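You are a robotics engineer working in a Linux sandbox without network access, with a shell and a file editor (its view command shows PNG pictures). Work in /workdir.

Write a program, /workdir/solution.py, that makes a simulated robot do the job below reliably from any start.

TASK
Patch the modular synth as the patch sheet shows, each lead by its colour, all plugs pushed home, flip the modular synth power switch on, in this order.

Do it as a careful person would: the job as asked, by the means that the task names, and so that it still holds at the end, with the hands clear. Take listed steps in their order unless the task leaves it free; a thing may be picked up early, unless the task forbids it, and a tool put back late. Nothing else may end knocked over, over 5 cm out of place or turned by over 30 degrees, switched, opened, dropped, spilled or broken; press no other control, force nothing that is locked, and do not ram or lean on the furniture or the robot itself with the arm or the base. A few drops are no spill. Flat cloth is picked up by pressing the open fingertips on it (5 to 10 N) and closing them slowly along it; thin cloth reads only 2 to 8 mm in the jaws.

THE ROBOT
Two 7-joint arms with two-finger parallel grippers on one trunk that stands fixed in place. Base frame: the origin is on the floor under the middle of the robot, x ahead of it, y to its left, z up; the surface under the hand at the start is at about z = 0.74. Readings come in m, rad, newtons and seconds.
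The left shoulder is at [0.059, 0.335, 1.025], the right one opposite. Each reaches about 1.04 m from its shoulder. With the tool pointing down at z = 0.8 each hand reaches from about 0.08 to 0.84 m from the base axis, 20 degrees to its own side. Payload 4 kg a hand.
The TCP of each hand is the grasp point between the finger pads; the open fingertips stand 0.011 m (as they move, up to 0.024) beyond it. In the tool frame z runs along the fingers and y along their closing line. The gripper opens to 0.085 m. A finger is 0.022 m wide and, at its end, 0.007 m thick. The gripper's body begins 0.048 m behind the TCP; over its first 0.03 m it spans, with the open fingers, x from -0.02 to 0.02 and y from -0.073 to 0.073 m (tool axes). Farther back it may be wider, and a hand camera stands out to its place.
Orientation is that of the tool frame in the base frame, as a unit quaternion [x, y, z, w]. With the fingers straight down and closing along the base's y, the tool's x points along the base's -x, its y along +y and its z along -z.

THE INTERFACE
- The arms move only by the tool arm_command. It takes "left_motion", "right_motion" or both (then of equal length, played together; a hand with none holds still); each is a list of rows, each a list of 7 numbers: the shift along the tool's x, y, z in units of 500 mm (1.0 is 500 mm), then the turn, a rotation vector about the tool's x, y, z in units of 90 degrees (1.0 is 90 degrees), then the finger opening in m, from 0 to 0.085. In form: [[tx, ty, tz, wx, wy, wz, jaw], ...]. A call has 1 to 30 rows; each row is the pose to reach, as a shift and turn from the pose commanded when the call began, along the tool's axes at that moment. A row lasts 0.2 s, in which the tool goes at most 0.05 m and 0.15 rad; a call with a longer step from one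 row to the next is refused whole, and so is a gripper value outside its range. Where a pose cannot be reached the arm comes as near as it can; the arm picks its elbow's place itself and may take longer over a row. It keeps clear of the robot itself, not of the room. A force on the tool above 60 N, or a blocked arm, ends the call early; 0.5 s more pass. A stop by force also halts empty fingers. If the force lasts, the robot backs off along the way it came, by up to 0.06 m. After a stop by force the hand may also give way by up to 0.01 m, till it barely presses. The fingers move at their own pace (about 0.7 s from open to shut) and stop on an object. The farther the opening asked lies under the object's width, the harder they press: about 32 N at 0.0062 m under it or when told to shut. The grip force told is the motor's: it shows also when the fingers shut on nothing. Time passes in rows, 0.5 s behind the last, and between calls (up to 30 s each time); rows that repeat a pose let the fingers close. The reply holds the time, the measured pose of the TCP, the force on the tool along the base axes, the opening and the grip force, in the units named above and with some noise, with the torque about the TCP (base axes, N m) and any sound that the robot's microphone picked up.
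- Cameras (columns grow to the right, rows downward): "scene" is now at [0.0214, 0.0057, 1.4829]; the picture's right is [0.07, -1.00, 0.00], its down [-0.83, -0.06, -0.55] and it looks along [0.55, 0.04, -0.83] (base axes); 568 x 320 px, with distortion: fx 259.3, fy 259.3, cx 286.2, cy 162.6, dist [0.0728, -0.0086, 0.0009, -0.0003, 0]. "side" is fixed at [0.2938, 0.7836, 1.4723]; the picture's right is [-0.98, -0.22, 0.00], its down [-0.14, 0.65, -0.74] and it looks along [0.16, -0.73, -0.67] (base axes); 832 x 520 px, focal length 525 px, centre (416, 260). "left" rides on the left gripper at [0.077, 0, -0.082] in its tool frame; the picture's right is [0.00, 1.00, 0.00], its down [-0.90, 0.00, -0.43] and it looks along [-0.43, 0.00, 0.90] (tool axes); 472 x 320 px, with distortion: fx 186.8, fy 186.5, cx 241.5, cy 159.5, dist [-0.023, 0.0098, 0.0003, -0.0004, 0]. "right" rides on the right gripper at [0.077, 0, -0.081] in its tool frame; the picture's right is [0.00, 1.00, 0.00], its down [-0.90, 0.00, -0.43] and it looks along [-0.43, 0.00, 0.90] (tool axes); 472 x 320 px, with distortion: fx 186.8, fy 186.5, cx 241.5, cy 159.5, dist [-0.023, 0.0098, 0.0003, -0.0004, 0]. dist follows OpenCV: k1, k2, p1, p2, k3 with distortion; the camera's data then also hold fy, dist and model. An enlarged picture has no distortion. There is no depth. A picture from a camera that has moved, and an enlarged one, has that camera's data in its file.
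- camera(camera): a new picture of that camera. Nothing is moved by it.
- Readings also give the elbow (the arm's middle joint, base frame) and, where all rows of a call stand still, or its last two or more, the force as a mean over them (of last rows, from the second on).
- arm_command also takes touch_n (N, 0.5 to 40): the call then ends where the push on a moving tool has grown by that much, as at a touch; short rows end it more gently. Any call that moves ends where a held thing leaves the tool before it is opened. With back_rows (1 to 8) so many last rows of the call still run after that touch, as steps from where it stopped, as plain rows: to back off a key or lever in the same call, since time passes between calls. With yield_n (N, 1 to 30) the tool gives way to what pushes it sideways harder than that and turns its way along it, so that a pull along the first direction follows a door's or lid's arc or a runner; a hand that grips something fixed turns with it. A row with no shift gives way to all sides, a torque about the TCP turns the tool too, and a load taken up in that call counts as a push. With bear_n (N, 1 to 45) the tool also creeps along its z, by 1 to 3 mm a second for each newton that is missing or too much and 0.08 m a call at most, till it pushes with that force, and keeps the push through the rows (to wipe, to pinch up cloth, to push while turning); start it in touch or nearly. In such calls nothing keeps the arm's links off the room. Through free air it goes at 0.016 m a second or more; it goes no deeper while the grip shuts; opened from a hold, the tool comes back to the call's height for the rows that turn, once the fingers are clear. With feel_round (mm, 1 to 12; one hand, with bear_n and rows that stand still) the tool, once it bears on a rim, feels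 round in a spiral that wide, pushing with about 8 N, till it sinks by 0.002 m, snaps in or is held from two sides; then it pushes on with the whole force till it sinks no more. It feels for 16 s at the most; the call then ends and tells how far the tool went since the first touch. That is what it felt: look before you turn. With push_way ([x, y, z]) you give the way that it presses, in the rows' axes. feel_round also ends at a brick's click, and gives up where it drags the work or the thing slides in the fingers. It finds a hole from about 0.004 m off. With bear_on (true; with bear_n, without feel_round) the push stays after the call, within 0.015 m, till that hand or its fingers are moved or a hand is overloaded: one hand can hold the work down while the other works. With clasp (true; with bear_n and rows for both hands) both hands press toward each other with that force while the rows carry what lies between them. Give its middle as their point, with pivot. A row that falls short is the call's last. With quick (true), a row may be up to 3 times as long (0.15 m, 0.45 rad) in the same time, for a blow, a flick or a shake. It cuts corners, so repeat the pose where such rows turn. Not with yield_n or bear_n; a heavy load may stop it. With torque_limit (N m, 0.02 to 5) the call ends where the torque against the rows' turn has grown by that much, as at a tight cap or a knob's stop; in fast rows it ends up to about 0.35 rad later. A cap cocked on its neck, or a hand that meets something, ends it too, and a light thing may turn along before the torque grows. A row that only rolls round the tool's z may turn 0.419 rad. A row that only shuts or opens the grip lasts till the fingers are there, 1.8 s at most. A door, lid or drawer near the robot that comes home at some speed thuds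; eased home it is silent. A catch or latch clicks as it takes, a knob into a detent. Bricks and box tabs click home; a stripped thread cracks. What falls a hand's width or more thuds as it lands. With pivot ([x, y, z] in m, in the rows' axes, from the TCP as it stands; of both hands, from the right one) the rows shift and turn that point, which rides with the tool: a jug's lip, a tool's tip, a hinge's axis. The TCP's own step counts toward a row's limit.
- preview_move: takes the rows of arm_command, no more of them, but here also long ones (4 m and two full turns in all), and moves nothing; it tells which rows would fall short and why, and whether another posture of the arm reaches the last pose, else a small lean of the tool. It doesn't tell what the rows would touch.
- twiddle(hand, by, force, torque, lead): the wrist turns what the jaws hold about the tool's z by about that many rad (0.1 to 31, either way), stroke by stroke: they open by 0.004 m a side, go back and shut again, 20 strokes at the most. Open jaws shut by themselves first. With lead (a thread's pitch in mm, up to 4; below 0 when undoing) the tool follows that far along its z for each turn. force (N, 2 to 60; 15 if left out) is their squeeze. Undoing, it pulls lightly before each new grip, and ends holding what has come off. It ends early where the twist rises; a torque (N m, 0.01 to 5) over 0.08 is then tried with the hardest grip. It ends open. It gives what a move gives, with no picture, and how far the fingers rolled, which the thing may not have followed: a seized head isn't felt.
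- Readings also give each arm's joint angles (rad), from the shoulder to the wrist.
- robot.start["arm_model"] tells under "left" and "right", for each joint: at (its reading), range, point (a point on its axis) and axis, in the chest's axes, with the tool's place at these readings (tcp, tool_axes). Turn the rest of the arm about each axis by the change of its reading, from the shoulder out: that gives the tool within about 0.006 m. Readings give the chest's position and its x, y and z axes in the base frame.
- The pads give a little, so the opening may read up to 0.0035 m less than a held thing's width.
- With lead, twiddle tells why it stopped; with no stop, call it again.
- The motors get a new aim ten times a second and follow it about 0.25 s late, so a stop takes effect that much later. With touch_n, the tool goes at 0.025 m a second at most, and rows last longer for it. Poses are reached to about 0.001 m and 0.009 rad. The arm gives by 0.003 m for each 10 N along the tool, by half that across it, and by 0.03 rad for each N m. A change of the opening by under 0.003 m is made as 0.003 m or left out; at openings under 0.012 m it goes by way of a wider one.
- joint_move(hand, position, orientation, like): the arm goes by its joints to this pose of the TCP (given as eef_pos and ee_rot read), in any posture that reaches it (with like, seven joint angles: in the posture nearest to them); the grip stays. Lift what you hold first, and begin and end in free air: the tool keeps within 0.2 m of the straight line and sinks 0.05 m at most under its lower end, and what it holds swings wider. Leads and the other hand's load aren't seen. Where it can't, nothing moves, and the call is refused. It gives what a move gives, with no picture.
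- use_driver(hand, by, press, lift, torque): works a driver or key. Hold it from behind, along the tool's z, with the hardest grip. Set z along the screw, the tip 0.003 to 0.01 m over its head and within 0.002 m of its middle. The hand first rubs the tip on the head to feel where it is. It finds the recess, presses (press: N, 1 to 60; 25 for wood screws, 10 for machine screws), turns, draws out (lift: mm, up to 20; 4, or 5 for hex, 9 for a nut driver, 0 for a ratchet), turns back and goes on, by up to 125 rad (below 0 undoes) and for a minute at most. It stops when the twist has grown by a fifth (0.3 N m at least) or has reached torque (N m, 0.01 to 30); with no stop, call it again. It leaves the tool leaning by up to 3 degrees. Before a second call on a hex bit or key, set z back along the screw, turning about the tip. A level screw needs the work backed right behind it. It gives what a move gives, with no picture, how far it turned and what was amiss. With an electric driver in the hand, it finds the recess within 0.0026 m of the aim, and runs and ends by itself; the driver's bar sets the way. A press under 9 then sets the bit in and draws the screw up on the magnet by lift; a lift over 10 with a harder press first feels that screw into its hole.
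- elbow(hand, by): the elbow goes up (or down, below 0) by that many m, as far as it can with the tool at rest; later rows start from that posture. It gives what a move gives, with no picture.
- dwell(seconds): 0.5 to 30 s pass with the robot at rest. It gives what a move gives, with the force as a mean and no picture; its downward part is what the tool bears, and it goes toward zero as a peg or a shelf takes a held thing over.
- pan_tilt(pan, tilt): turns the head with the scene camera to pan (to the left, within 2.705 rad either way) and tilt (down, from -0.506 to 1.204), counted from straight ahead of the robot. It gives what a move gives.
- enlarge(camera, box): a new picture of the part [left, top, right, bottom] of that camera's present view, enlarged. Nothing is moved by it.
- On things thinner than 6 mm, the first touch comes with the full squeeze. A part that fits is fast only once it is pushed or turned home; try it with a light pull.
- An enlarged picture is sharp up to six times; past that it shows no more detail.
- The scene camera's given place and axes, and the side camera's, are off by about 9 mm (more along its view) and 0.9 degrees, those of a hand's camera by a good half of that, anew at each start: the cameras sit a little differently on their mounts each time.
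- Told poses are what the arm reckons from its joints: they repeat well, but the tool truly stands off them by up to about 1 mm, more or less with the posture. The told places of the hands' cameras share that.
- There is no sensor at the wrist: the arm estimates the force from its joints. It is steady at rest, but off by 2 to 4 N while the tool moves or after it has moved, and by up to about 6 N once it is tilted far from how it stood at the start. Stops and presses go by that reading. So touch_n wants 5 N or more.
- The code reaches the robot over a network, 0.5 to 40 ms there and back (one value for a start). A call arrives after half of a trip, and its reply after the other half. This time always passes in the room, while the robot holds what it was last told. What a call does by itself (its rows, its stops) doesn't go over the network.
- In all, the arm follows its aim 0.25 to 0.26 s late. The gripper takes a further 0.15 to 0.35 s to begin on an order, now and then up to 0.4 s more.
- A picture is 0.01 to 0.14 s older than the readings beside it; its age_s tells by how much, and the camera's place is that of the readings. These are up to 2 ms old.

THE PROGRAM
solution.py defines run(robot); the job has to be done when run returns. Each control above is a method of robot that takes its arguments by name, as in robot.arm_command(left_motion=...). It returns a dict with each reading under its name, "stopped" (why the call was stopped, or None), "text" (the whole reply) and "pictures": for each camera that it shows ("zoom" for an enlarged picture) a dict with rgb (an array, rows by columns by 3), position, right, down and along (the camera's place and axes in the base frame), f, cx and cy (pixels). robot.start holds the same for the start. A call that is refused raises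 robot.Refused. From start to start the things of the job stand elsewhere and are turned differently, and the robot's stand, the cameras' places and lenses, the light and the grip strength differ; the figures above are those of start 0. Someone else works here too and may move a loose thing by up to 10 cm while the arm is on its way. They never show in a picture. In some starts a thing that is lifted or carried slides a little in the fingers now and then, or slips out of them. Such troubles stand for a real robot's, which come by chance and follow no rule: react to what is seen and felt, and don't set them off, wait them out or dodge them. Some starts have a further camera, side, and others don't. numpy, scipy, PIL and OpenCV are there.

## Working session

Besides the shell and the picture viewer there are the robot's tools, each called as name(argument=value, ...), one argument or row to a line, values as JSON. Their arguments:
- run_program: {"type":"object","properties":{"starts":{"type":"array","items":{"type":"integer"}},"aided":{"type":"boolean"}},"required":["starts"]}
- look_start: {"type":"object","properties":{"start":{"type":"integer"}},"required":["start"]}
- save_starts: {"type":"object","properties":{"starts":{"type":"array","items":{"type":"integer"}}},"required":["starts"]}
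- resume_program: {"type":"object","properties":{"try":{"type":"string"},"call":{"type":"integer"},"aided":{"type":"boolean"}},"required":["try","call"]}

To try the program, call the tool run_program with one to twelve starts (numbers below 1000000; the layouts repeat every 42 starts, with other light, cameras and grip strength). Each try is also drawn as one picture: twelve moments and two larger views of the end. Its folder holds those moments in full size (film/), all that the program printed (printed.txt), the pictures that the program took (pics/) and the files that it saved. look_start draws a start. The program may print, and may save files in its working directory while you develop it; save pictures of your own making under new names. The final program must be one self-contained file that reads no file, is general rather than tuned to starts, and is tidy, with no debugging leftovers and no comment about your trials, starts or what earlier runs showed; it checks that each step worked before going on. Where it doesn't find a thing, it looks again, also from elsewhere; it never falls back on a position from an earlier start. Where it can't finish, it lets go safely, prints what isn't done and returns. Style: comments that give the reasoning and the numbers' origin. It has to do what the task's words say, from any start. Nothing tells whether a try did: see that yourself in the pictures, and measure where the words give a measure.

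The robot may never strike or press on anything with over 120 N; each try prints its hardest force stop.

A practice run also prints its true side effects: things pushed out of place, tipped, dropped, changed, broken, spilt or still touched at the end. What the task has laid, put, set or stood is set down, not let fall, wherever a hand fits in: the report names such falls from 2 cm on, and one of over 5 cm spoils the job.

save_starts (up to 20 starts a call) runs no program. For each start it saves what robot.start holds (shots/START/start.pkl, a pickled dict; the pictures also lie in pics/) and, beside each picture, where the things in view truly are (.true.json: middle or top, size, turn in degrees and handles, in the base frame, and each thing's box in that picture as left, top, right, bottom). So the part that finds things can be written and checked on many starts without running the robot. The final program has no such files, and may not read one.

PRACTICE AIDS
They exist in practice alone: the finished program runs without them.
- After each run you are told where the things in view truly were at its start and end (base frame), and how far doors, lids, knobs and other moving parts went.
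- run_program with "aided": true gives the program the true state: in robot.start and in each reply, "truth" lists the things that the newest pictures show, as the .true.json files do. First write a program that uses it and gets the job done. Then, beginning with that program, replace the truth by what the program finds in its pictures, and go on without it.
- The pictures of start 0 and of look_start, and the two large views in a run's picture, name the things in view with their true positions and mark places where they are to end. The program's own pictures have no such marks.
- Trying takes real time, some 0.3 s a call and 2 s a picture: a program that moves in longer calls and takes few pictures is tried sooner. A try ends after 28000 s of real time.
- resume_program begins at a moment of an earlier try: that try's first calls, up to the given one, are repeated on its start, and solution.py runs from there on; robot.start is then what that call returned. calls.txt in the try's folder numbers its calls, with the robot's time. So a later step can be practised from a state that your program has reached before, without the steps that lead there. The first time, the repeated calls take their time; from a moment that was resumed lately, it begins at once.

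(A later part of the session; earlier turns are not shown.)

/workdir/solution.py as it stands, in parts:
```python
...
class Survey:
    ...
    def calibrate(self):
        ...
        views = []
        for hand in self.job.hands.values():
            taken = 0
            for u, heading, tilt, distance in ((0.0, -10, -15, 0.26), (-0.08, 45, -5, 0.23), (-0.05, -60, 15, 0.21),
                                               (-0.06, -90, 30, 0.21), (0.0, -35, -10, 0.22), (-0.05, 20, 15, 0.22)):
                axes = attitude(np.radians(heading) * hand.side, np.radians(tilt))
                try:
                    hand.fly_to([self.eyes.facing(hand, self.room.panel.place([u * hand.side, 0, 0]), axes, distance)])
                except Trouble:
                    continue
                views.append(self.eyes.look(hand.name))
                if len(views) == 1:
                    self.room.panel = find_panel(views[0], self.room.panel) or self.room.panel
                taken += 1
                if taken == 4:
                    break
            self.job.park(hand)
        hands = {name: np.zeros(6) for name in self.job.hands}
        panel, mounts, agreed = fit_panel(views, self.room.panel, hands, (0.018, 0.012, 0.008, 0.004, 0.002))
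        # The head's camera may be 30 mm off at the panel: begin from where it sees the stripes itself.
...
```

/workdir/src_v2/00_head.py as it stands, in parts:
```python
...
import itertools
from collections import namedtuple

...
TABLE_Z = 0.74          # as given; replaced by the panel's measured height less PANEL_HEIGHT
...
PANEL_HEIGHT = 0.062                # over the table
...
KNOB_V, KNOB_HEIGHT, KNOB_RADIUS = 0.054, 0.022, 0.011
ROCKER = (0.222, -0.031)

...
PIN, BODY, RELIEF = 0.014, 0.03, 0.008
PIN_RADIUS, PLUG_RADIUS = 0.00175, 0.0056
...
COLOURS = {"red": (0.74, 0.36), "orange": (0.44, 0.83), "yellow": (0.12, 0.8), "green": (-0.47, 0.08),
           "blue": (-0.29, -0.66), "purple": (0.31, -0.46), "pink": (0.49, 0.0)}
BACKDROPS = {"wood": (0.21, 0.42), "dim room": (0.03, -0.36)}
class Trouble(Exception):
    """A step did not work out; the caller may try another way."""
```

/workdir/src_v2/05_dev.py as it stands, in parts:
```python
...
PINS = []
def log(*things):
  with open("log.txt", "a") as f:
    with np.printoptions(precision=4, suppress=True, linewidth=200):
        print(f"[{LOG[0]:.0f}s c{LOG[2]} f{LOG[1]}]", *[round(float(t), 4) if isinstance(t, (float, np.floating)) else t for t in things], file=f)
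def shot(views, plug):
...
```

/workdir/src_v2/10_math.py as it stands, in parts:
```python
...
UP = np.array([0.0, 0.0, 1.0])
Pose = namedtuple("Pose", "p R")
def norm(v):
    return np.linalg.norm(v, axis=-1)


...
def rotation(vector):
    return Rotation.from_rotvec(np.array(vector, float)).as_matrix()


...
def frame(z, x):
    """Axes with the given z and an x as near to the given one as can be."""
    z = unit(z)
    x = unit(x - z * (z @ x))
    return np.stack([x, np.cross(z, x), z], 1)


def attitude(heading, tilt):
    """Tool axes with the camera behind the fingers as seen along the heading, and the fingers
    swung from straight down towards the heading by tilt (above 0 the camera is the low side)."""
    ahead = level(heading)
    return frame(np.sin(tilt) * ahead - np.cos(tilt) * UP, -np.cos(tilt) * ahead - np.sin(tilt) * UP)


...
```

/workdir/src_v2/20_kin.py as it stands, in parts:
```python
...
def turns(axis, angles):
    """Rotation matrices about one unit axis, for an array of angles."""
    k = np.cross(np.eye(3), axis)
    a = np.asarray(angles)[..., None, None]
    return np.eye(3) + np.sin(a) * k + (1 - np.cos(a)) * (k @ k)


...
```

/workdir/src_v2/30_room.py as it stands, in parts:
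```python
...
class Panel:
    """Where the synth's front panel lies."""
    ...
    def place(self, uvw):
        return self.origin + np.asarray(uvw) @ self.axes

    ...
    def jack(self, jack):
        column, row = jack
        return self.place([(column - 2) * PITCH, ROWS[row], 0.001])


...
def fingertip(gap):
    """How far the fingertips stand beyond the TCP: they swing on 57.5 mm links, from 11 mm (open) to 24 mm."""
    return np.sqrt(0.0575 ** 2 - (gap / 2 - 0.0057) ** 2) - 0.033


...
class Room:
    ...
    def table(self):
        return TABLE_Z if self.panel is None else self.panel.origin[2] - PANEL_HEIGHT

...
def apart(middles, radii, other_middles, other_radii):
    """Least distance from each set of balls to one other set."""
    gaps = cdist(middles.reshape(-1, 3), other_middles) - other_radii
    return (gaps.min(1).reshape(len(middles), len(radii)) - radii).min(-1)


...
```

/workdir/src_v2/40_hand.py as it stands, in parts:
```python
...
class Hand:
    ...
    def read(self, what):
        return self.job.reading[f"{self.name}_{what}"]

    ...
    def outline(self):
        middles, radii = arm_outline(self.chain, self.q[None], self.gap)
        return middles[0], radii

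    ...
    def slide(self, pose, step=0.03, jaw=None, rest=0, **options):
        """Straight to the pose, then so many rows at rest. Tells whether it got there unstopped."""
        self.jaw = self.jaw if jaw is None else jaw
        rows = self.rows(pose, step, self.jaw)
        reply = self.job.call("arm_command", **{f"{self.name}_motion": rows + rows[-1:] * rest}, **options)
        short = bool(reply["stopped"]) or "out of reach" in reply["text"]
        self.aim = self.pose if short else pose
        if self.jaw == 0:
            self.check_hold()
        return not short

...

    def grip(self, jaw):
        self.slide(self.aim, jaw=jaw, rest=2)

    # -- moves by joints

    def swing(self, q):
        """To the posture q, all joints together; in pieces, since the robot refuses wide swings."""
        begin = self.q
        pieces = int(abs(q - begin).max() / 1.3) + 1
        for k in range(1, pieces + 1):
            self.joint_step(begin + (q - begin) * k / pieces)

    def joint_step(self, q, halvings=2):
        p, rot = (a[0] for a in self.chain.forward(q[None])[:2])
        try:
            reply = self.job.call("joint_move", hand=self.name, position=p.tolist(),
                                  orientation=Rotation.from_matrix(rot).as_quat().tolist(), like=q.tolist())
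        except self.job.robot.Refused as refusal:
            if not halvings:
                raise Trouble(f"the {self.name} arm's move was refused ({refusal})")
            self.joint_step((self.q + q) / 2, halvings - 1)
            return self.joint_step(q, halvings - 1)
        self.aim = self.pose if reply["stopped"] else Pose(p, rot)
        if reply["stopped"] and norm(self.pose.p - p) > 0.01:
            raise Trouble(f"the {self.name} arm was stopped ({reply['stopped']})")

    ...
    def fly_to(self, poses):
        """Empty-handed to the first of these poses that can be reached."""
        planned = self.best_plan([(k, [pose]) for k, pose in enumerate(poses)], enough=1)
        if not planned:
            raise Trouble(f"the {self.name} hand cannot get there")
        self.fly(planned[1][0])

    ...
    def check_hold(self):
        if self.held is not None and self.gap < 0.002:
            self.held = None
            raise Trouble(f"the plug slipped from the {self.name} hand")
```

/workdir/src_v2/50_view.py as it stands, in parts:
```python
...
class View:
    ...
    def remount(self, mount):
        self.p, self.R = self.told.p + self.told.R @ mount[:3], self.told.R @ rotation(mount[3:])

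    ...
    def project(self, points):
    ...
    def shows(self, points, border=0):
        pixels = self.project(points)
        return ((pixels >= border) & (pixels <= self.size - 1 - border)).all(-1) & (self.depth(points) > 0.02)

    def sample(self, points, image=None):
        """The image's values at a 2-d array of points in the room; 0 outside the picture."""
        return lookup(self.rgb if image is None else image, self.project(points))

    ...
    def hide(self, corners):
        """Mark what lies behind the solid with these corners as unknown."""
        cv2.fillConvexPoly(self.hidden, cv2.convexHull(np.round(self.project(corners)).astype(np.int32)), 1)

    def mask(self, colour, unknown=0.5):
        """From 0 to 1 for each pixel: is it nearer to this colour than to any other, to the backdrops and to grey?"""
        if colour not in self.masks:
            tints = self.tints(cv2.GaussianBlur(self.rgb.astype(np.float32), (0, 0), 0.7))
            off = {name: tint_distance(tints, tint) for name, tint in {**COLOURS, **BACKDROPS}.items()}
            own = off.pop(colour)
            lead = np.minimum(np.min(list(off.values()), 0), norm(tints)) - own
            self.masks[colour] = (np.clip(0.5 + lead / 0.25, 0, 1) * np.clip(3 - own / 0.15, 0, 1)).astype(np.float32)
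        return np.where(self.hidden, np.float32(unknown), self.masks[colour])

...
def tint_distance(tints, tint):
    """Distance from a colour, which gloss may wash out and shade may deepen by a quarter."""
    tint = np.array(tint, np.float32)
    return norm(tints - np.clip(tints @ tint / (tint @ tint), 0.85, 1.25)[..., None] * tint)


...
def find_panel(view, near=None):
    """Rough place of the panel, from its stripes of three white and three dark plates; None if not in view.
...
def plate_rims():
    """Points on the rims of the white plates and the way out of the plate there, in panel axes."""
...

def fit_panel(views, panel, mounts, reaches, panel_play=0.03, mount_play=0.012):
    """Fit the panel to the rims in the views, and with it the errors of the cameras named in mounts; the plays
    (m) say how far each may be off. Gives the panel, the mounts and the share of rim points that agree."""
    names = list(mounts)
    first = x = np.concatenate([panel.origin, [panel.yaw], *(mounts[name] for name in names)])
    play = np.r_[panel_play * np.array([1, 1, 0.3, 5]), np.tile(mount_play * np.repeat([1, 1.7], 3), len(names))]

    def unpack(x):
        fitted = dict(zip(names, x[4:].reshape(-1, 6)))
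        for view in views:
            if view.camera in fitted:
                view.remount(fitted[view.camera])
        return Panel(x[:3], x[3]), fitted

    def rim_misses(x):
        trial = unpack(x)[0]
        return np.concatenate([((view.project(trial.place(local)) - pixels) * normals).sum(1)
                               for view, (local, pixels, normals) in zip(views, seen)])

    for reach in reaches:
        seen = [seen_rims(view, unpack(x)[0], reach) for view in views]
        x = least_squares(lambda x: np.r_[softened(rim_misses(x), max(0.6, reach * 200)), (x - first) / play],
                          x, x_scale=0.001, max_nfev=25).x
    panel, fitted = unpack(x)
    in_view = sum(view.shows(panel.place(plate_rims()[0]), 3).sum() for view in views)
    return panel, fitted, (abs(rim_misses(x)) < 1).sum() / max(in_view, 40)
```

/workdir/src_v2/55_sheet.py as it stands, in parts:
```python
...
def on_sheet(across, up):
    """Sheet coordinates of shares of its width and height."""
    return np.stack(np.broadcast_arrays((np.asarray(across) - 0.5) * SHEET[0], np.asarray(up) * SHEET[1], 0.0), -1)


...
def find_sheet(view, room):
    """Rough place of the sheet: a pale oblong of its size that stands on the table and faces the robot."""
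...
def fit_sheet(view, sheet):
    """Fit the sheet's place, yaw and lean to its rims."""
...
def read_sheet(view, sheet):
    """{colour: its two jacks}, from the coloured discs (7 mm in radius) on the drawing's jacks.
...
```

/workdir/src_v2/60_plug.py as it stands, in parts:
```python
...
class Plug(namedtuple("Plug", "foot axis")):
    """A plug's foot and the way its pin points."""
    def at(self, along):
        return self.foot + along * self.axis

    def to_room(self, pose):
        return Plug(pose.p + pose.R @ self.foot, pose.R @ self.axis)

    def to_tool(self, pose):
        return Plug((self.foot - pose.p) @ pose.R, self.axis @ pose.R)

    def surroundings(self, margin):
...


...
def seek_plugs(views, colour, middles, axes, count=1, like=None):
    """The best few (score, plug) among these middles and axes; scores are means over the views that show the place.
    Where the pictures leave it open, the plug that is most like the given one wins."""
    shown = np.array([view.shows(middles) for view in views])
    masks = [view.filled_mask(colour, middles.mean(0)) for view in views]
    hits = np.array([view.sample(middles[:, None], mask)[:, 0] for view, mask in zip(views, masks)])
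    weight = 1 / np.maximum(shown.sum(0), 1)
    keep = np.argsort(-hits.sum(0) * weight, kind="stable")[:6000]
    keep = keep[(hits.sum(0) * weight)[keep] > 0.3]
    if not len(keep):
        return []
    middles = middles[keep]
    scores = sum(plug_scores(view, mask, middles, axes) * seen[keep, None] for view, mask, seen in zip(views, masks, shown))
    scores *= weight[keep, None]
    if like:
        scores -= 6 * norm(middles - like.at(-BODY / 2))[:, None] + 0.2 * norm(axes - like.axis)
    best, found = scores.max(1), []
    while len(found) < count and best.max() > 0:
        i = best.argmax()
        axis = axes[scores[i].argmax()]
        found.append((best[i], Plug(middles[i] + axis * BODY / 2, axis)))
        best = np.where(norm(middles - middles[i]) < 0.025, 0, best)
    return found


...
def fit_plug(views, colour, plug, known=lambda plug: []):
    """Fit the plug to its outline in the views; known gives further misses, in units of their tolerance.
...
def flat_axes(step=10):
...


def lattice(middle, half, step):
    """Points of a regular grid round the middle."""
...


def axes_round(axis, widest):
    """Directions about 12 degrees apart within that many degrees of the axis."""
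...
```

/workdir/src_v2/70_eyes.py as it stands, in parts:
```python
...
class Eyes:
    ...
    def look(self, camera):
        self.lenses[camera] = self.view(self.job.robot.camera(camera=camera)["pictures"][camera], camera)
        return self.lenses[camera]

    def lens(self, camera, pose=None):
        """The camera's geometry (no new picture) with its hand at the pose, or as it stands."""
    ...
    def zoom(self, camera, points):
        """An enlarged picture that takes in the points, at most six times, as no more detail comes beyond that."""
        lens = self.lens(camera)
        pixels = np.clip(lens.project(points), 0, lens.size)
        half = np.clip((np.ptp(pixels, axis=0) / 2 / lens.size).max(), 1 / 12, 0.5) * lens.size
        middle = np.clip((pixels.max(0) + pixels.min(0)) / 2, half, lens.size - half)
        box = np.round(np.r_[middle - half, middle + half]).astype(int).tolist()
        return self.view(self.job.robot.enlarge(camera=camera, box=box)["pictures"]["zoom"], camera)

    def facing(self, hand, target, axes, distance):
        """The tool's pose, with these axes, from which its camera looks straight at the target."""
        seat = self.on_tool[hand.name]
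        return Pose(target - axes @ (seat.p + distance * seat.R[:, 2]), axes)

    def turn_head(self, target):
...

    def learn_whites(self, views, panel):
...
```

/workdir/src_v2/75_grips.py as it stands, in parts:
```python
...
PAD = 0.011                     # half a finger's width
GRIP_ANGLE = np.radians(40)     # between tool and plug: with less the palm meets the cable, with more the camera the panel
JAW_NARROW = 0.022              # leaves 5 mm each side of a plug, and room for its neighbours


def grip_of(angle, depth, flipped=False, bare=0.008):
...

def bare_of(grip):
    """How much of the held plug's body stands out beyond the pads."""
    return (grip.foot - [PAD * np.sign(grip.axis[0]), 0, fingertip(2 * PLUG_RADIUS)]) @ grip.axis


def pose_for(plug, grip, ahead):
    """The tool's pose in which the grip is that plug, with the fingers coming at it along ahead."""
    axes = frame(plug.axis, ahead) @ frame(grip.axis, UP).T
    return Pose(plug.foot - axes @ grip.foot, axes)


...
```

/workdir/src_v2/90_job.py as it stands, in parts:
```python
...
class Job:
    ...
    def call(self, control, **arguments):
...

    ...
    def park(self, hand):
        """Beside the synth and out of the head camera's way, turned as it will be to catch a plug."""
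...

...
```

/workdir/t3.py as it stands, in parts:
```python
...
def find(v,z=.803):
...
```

View /workdir/v/a.png

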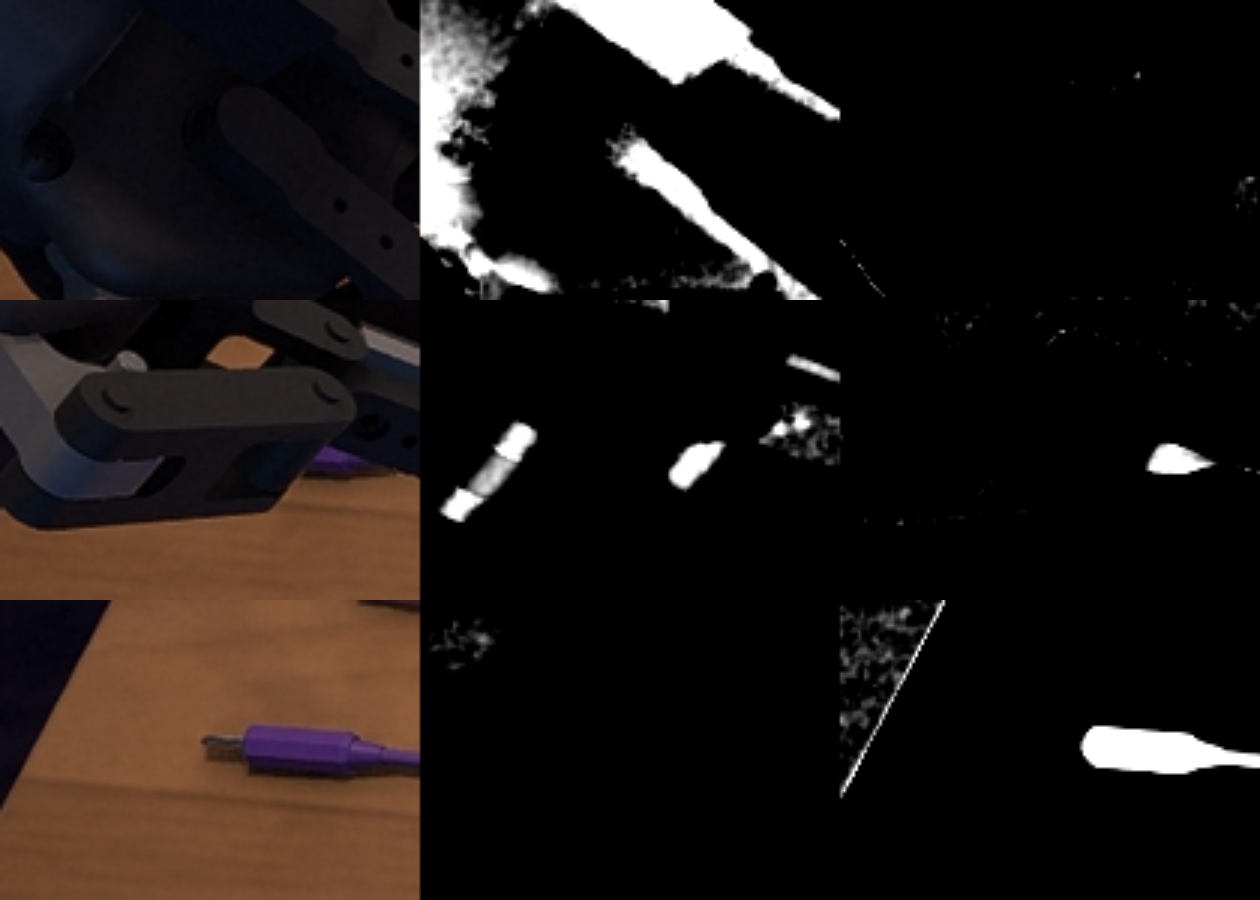

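```bash
cd /workdir && python - <<'E'
def sub(p,a,b,n=1):
    s=open(p).read(); assert a in s,(p,a); open(p,'w').write(s.replace(a,b,n))
# head
sub('src/00_head.py','from collections import namedtuple','from collections import Counter, namedtuple')
sub('src/00_head.py','ROCKER = (0.222, -0.031)','ROCKER, LAMP = (0.222, -0.031), (0.222, 0.02)')
# hand
sub('src/40_hand.py','''        short = bool(reply["stopped"]) or "out of reach" in reply["text"]
        self.aim = self.pose if short else pose
''','''        short = bool(reply["stopped"]) or "out of reach" in reply["text"]
        self.aim = self.pose if short or "bear_n" in options else pose
''')
sub('src/40_hand.py','''    def grip(self, jaw):
        self.slide(self.aim, jaw=jaw, rest=2)
''','''    def grip(self, jaw):
        self.slide(self.aim, jaw=jaw, rest=2)

    def drive(self, way, travel, force, sound):
        """Push or pull along way till the sound is heard, within that travel and force; then take the load off.
        Under load the arm gives by some 0.7 mm and 1.2 mrad a newton, enough to cock a pin in its jack,
        so each step of 3 mm also sets the measured pose back on its line. Tells whether the sound came."""
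        start, unloaded, before = self.pose, self.force, self.job.heard[sound]
        for _ in range(25):
            off = start.p - self.pose.p
            self.slide(Pose(self.aim.p + off + (0.003 - off @ way) * way, start.R @ self.pose.R.T @ self.aim.R), 0.0015, rest=2)
            log("push", (self.pose.p - start.p) @ way * 1e3, self.force, self.job.heard[sound] - before)
            if self.job.heard[sound] > before or (self.pose.p - start.p) @ way > travel or (unloaded - self.force) @ way > force:
                break
        self.slide(self.pose)
        return self.job.heard[sound] > before
''')
sub('src/40_hand.py','''        except self.job.robot.Refused as refusal:
            if not halvings:
                raise Trouble(f"the {self.name} arm's move was refused ({refusal})")
''','''        except Trouble:
            if not halvings:
                raise
''')
sub('src/40_hand.py','''        if self.held is not None and self.gap < 0.002:''','''        if self.held is not None and self.gap < EMPTY:''')
# grips
sub('src/75_grips.py','''JAW_NARROW = 0.022              # leaves 5 mm each side of a plug, and room for its neighbours
''','''JAW_NARROW = 0.022              # leaves 5 mm each side of a plug, and room for its neighbours
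EMPTY = 0.0012                  # the opening reads less than this only on nothing; the 4 mm cable reads 2.5 mm
''')
sub('src/75_grips.py','''def bare_of(grip):
    """How much of the held plug's body stands out beyond the pads."""
    return (grip.foot - [PAD * np.sign(grip.axis[0]), 0, fingertip(2 * PLUG_RADIUS)]) @ grip.axis


''','')
sub('src/75_grips.py','''def pose_for(plug, grip, ahead):
    """The tool's pose in which the grip is that plug, with the fingers coming at it along ahead."""
    axes = frame(plug.axis, ahead) @ frame(grip.axis, UP).T
''','''def pose_for(plug, grip, ahead, skew=0.0):
    """The tool's pose in which the grip is that plug, with the fingers coming at it along ahead.
    With skew they stand turned about that way, and will swing a loose plug into line as they close."""
    if skew:
        axis = rotation(skew * ahead) @ plug.axis
        plug = Plug(plug.at(-0.02) + 0.02 * axis, axis)     # the pads' corner comes 20 mm behind the foot
    axes = frame(plug.axis, ahead) @ frame(grip.axis, UP).T
''')
# plugs
sub('src/60_plug.py','''kind="stable")[:6000]''','''kind="stable")[:200000 // len(axes)]''')
# view: share the tint distances between colours
sub('src/50_view.py','''        if colour not in self.masks:
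            tints = self.tints(cv2.GaussianBlur(self.rgb.astype(np.float32), (0, 0), 0.7))
            off = {name: tint_distance(tints, tint) for name, tint in {**COLOURS, **BACKDROPS}.items()}
            own = off.pop(colour)
            lead = np.minimum(np.min(list(off.values()), 0), norm(tints)) - own
            self.masks[colour] = (np.clip(0.5 + lead / 0.25, 0, 1) * np.clip(3 - own / 0.15, 0, 1)).astype(np.float32)
''','''        if not self.masks:
            tints = self.tints(cv2.GaussianBlur(self.rgb.astype(np.float32), (0, 0), 0.7))
            off = np.array([tint_distance(tints, tint) for tint in (*COLOURS.values(), *BACKDROPS.values())] + [norm(tints)])
            nearest, next_nearest = np.partition(off, 1, axis=0)[:2]
            for name, own in zip(COLOURS, off):
                lead = np.where(own > nearest, nearest, next_nearest) - own
                self.masks[name] = (np.clip(0.5 + lead / 0.25, 0, 1) * np.clip(3 - own / 0.15, 0, 1)).astype(np.float32)
''')
# eyes: pictures go through job.call, so that no sound is missed
sub('src/70_eyes.py','self.job.robot.camera(camera=camera)','self.job.call("camera", camera=camera)')
sub('src/70_eyes.py','self.job.robot.enlarge(camera=camera, box=box)','self.job.call("enlarge", camera=camera, box=box)')
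sub('src/70_eyes.py','''    def facing(self''','''    def zooms(self, points):
        """Enlarged pictures from all cameras that look at the middle of the points."""
        return [self.zoom(camera, points) for camera in self.mounts if self.lens(camera).shows(points.mean(0), 10)]

    def behind_arm(self, view, point):
        sight = np.linspace(view.p, point, 40)[None]
        return any(apart(sight, np.zeros(40), *hand.outline())[0] < 0 for hand in self.job.hands.values())

    def facing(self''')
E
cat > src/72_survey.py <<'E'
# ---------------------------------------------------------------- the survey

class Survey:
    """Finds the synth and the sheet and keeps track of them, calibrates the cameras and reads the sheet."""

    def __init__(self, job):
        self.job, self.eyes, self.room = job, job.eyes, job.room

    def zoom_on(self, camera, panel):
        return self.eyes.zoom(camera, panel.place(lattice(np.zeros(3), (0.17, 0.1, 0), 0.01)))

    def find_synth(self):
        """Roughly, with the head's camera; if it is not in sight, the head looks round the table."""
        panel = find_panel(self.eyes.look("scene"))
        for y in (0, 0.35, -0.35):
            panel = panel or find_panel(self.eyes.turn_head(np.array([0.55, y, TABLE_Z])))
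        if not panel:
            raise Trouble("the synth is not to be seen")
        self.room.panel = panel
        # Aimed a little behind the panel, the head has the leads and the sheet in view too.
        self.room.sheet = find_sheet(self.eyes.turn_head(panel.place([0.05, 0.06, 0])), self.room)

    def calibrate(self):
        """The cameras sit some 6 mm and half a degree off their told places, and a jack forgives under 2 mm.
        Views of the panel from differently turned hands tell each camera's error from the panel's own place."""
        views = []
        for hand in self.job.hands.values():
            taken = 0
            for u, heading, tilt, distance in ((0.0, -10, -15, 0.26), (-0.08, 45, -5, 0.23), (-0.05, -60, 15, 0.21),
                                               (-0.06, -90, 30, 0.21), (0.0, -35, -10, 0.22), (-0.05, 20, 15, 0.22)):
                axes = attitude(np.radians(heading) * hand.side, np.radians(tilt))
                try:
                    hand.fly_to([self.eyes.facing(hand, self.room.panel.place([u * hand.side, 0, 0]), axes, distance)])
                except Trouble:
                    continue
                views.append(self.eyes.look(hand.name))
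                if len(views) == 1:
                    self.room.panel = find_panel(views[0], self.room.panel) or self.room.panel
                taken += 1
                if taken == 4:
                    break
            self.job.park(hand)
            if taken < 2:
                raise Trouble(f"the {hand.name} hand cannot look at the panel")
        hands = {name: np.zeros(6) for name in self.job.hands}
        panel, mounts, agreed = fit_panel(views, self.room.panel, hands, (0.018, 0.012, 0.008, 0.004, 0.002))
        # The head's camera may be 30 mm off at the panel: begin from where it sees the stripes itself.
        scene = self.zoom_on("scene", self.room.panel)
        offset = panel.origin - (find_panel(self.eyes.lenses["scene"], panel) or panel).origin
        _, head, head_agreed = fit_panel([scene], panel, {"scene": np.r_[offset @ scene.R, 0, 0, 0]}, (0.02, 0.008, 0.004, 0.002), 1e-5)
        log("calibrated", panel.origin, panel.yaw, agreed, head_agreed, {k: v * 1e3 for k, v in {**mounts, **head}.items()})
        if min(agreed, head_agreed) < 0.6:
            raise Trouble("the cameras could not be calibrated")
        self.room.panel = panel
        self.eyes.mounts.update(mounts, **head)
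        self.eyes.learn_whites(views + [scene], panel)

    def refit(self, views, panel):
        """Take the panel to be where the views show it, within 10 mm of the given one, if they show it well enough."""
        height = self.room.panel.origin[2]
        panel, _, agreed = fit_panel(views, Panel((*panel.origin[:2], height), panel.yaw), {}, (0.01, 0.005, 0.002), 0.005, lift_play=1e-4)
        log("synth", [v.camera for v in views], (panel.origin - self.room.panel.origin) * 1e3, panel.yaw - self.room.panel.yaw, agreed)
        if agreed > 0.3:    # leads, fingers and their shadows hide up to half of the rims
            self.room.panel = panel
        return agreed > 0.3

    def follow_synth(self):
        """The synth stands loose: 7 N sideways slide it, and someone may move it."""
        if not self.refit([self.zoom_on("scene", self.room.panel)], self.room.panel):
            for camera in self.eyes.mounts:
                panel = find_panel(self.eyes.look(camera))
                if panel and self.refit([self.zoom_on(camera, panel)], panel):
                    break

    def follow_sheet(self):
        """Its stand is loose too. A place that is further off than someone would move it is a false find."""
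        view = self.eyes.look("scene")
        sheet = fit_sheet(view, find_sheet(view, self.room))
        log("sheet", (sheet[0] - self.room.sheet[0]) * 1e3, sheet[1][0] @ self.room.sheet[1][0])
        if 0.015 < norm(sheet[0] - self.room.sheet[0]) < 0.15:
            self.room.sheet = sheet

    def register(self):
        """The hand cameras' errors as the arms now stand, found on the panel itself, so that the arms' own
        errors of about 1 mm drop out."""
        panel = self.room.panel
        views = [self.eyes.look(name) for name in self.job.hands if self.eyes.lens(name).shows(panel.place(plate_rims()[0])).mean() > 0.3]
        if not views or not self.refit(views, panel):
            raise Trouble("the synth is not where it was")
        mounts = dict(self.eyes.mounts)
        for view in views:
            _, fitted, agreed = fit_panel([view], self.room.panel, {view.camera: mounts[view.camera]}, (0.004, 0.002), 1e-6, 0.002)
            log("registered", view.camera, (fitted[view.camera] - mounts[view.camera]) * 1e3, agreed)
            mounts.update(fitted if agreed > 0.3 else {})
        return mounts

    def read_patch(self):
        """With the head's camera, and failing that with a hand's from near by."""
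        for hand in (None, None, *self.job.hands.values()):
            self.room.sheet = find_sheet(self.eyes.look("scene"), self.room)
            foot, axes = self.room.sheet
            if hand:
                tool = attitude(np.arctan2(-axes[2, 1], -axes[2, 0]), np.radians(25))
                hand.fly_to([self.eyes.facing(hand, foot + 0.14 * axes[1], tool, d) for d in (0.36, 0.32, 0.4)])
            view = self.eyes.zoom(hand.name if hand else "scene", foot + on_sheet([-0.08, 1.08], [[-0.08], [1.08]]).reshape(-1, 3) @ axes)
            sheet = fit_sheet(view, self.room.sheet)
            patch = read_sheet(view, sheet)
            if hand:
                self.job.park(hand)
            if patch:
                self.room.sheet = sheet
                return patch
        raise Trouble("the patch sheet could not be read")

    def lamp_lit(self):
        """The power lamp (4 mm) outshines the white plates when it is lit; unlit it is as dark as its plate."""
        panel = self.room.panel
        spots = panel.place(lattice(np.array([*LAMP, 0.002]), (0.006, 0.006, 0), 0.0005)).reshape(25, 25, 3)
        views = self.eyes.zooms(spots.reshape(-1, 3))
        shine = [cv2.erode(view.sample(spots)[..., 1], np.ones((5, 5), np.uint8)).max() / min(view.white[1], 235) for view in views]
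        log("LAMP", [v.camera for v in views], shine)
        return max(shine, default=0) > 1.05


E
python - <<'E'
def sub(p,a,b,n=1):
    s=open(p).read(); assert a in s,(p,a); open(p,'w').write(s.replace(a,b,n))
import os; os.chdir('/workdir')
sub('src/50_view.py','panel_play=0.03, mount_play=0.012):','panel_play=0.03, mount_play=0.012, lift_play=0.01):')
sub('src/50_view.py','play = np.r_[panel_play * np.array([1, 1, 0.3, 5]), np.tile','play = np.r_[panel_play, panel_play, min(lift_play, panel_play), 5 * panel_play, np.tile')
E
cat > src/78_sight.py <<'E'
# ---------------------------------------------------------------- seeing one lead

class Sight:
    """Finds the plugs of one colour: lying, dangling, in the fingers and in a jack."""

    def __init__(self, job, colour):
        self.job, self.eyes, self.room, self.colour = job, job.eyes, job.room, colour

    def lying(self, view, near, half, axes, count=1):
        """Plugs at the height of near and with the slope of the axes, which is what lets one camera do: (score, plug)."""
        def on_its_level(plug):
            return [(plug.at(-BODY / 2)[2] - near[2]) / 0.0003, (plug.axis[2] - axes[0, 2]) / 0.02]

        found = seek_plugs([view], self.colour, lattice(near, (*half, 0), 0.0025), axes, count)
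        return [(score, fit_plug([view], self.colour, plug, on_its_level)[0]) for score, plug in found]

    def in_space(self, views, near, half, step, axes, count=1):
        """Plugs anywhere in a box on which two of the views agree: (score, plug)."""
        found = []
        for score, plug in seek_plugs(views, self.colour, lattice(near, half, step), axes, count) if len(views) > 1 else []:
            if score > 0.55:
                plug, agree, unsure = fit_plug(views, self.colour, plug)
                log("in_air", score, plug.foot, plug.axis, agree, PINS, unsure * 1e3)
                shot(views, plug)  #DEV
                found += [(score, plug)] * (sorted(agree)[-2] >= 8)
        return found

    def crowding(self, view, plug):
        """The share of the table beside the plug, where the fingers come down, that other leads take up."""
        beside = np.r_[-20:-7:2, 8:21:2][:, None] * 0.001 * np.cross(plug.axis, UP)
        spots = plug.at(np.linspace(-BODY, 0, 12)[:, None, None]) + beside
        return sum(view.sample(spots, view.mask(colour)).mean() for colour in COLOURS if colour != self.colour)

    def on_table(self, camera, places):
        """Plugs flat on the table round these places (u, v), as (score, crowding, plug)."""
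        found = []
        for u, v in places:
            near = self.room.panel.place([u, v, PLUG_RADIUS - PANEL_HEIGHT])
            view = self.eyes.zoom(camera, lattice(near, (0.12, 0.2, 0), 0.04))
            found += [(score, self.crowding(view, plug), plug) for score, plug in self.lying(view, near, (0.17, 0.24), flat_axes(), 3)
                      if score > 0.85 and not self.eyes.behind_arm(view, plug.foot)]    # the gripper has bluish glints
        return found

    def over_synth(self):
        """Plugs that have come down on the synth or on other leads, from the head and both parked hands."""
        found = []
        for u in (-0.17, 0.05, 0.27):
            near, half = self.room.panel.place([u, 0.02, 0.025]), (0.19, 0.125, 0.085)
            views = self.eyes.zooms(lattice(near, (0.15, 0.1, 0.05), 0.05))
            found += [(score, 0, plug) for score, plug in self.in_space(views, near, half, 0.004, axes_round(UP, 180), 3)]
        return found

    def find_loose(self):
        """The lead's plugs as (crowding, plug). After a trouble it may lie anywhere, so it is sought more widely."""
        for hand in self.job.hands.values():
            self.job.park(hand)
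        found = self.on_table("scene", itertools.product((-0.28, 0.05, 0.38), (-0.13, 0.15)))
        if self.job.troubles or not found:
            # The head takes a raised plug for one further off on the table.
            head = self.eyes.lens("scene")
            raised = [item for item in self.over_synth() if item[2].at(-BODY / 2)[2] > self.room.table + 0.009]
            found = raised + [item for item in found if all(norm(head.project(item[2].foot) - head.project(plug.foot)) > 6
                                                            for _, _, plug in raised)]
        for hand in self.job.hands.values():
            if not found:
                u = 0.05 - 0.3 * hand.side
                target = self.room.panel.place([u, 0.02, -PANEL_HEIGHT])
                hand.fly_to([self.eyes.facing(hand, target, attitude(0, np.radians(tilt)), 0.45) for tilt in (-10, 5, -25)])
                found = self.on_table(hand.name, [(u, -0.13), (u, 0.15)])
        plugs = []
        for _, crowding, plug in sorted(found, key=lambda item: -item[0]):
            if all(norm(plug.at(-BODY / 2) - other.at(-BODY / 2)) > 0.05 for _, other in plugs):
                plugs.append((crowding, plug))
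        log("loose", [(round(float(s), 2), round(float(c), 2), p.foot) for s, c, p in found])
        if not plugs:
            raise Trouble("the lead is not to be seen")
        return plugs[:2]

    def look_again(self, hand, plug):
        """The lying plug, as the hand's own camera sees it."""
        axes = turns(UP, np.radians(np.arange(-15, 16, 5))) @ plug.axis
        found = self.lying(self.eyes.zoom(hand.name, plug.surroundings(0.05)), plug.at(-BODY / 2), (0.025, 0.025), axes)
        log("lying", [(float(s), p.foot - plug.foot, p.axis) for s, p in found])
        if not found or found[0][0] < 0.7:
            raise Trouble("the plug is not where it was")
        return found[0][1]

    def dangling(self, cameras, near, half, step):
        """The hanging plug, if it is in that box. The cable's curl may hold it far from upright."""
        box = lattice(near, np.add(half, 0.03), 0.01)
        views = [self.eyes.zoom(camera, box) for camera in cameras if self.eyes.lens(camera).shows(near, 10)]
        found = self.in_space(views, near, half, step, axes_round(-UP, 65))
        return found[0][1] if found else None

    def settled(self, cameras, plug):
        """The dangling plug, once two looks find it in the same place."""
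        near, plug = plug.at(-BODY / 2), None
        for _ in range(6):
            before, plug = plug, self.dangling(cameras, near, (0.03,) * 3, 0.003)
            if plug and before and norm(plug.foot - before.foot) < 0.0025:
                return plug
            self.job.call("dwell", seconds=0.6 if plug and not before else 2.0)
        raise Trouble("the dangling plug is not to be seen at rest")

    def in_hand(self, hand, cameras, mounts):
        """Measure the held plug. It lies in the plane between the pads, but may have slid or turned in it."""
        hand.check_hold()
        pose, was = hand.pose, hand.held
        around = was.to_room(pose).surroundings(0.03)
        views = [self.eyes.zoom(camera, around) for camera in cameras if self.eyes.lens(camera).shows(around.mean(0), 10)]
        for view in views:
            view.remount(mounts[view.camera])
            aside = (view.p - pose.p) @ pose.R[:, 1]
            if abs(aside) > 0.015:      # the nearer finger hides part of it; 2 mm are added for the arm's error
                finger = itertools.product((-0.013, 0.013), np.sign(aside) * np.array([PLUG_RADIUS, 0.013]), (-0.04, 0.027))
                view.hide(pose.p + np.array(list(finger)) @ pose.R.T)
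        middles = pose.p + lattice(np.array([0, 0, 0.022]), (0.026, 0.002, 0.026), 0.002) @ pose.R.T
        found = seek_plugs(views, self.colour, middles, flat_axes(6)[:, [0, 2, 1]] @ pose.R.T, like=was.to_room(pose))

        def between_pads(plug):
            # What the views cannot tell (one camera alone sees no depth) stays as it was.
            grip = plug.to_tool(pose)
            return [grip.at(-BODY / 2)[1] / 0.0015, grip.axis[1] / 0.02, *(grip.foot - was.foot) / 0.003, *(grip.axis - was.axis) / 0.1]

        if found:
            plug, agree, unsure = fit_plug(views, self.colour, found[0][1], between_pads)
            grip = plug.to_tool(pose)
            log("in_hand", hand.name, found[0][0], grip.foot * 1e3, np.degrees(np.arctan2(grip.axis[0], grip.axis[2])), grip.axis[1], agree, PINS, unsure * 1e3, hand.gap)
            shot(views, plug)  #DEV
            if max(agree) >= 16:
                hand.held = grip
        return hand.held.to_room(pose)

    def check_grip(self, hand):
        self.in_hand(hand, (hand.name, "scene"), self.eyes.mounts)

    def standing(self, views, jack):
        """How high this lead's plug stands in the jack; None if no view shows it there."""
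        mouth = self.room.panel.jack(jack)
        middles = lattice(mouth + (BODY / 2 + 0.005) * UP, (0.001, 0.001, 0.007), 0.001)
        seen = [(*found, view) for view in views for found in seek_plugs([view], self.colour, middles, -UP[None])]
        seen = sorted((item for item in seen if item[0] > 0.6), key=lambda item: -item[0])
        if not seen:
            return log("standing", jack, None)
        plug, agree, unsure = fit_plug([view for _, _, view in seen], self.colour, seen[0][1],
                                       lambda plug: [*(plug.foot - mouth)[:2] / 0.0007, *plug.axis[:2] / 0.02])
        log("standing", jack, (plug.foot - mouth) * 1e3, [(v.camera, round(float(s), 2), round(float(p.foot[2] - mouth[2]) * 1e3)) for s, p, v in seen], agree)
        return plug.foot[2] - mouth[2]


E
```

```text
(no output)
```

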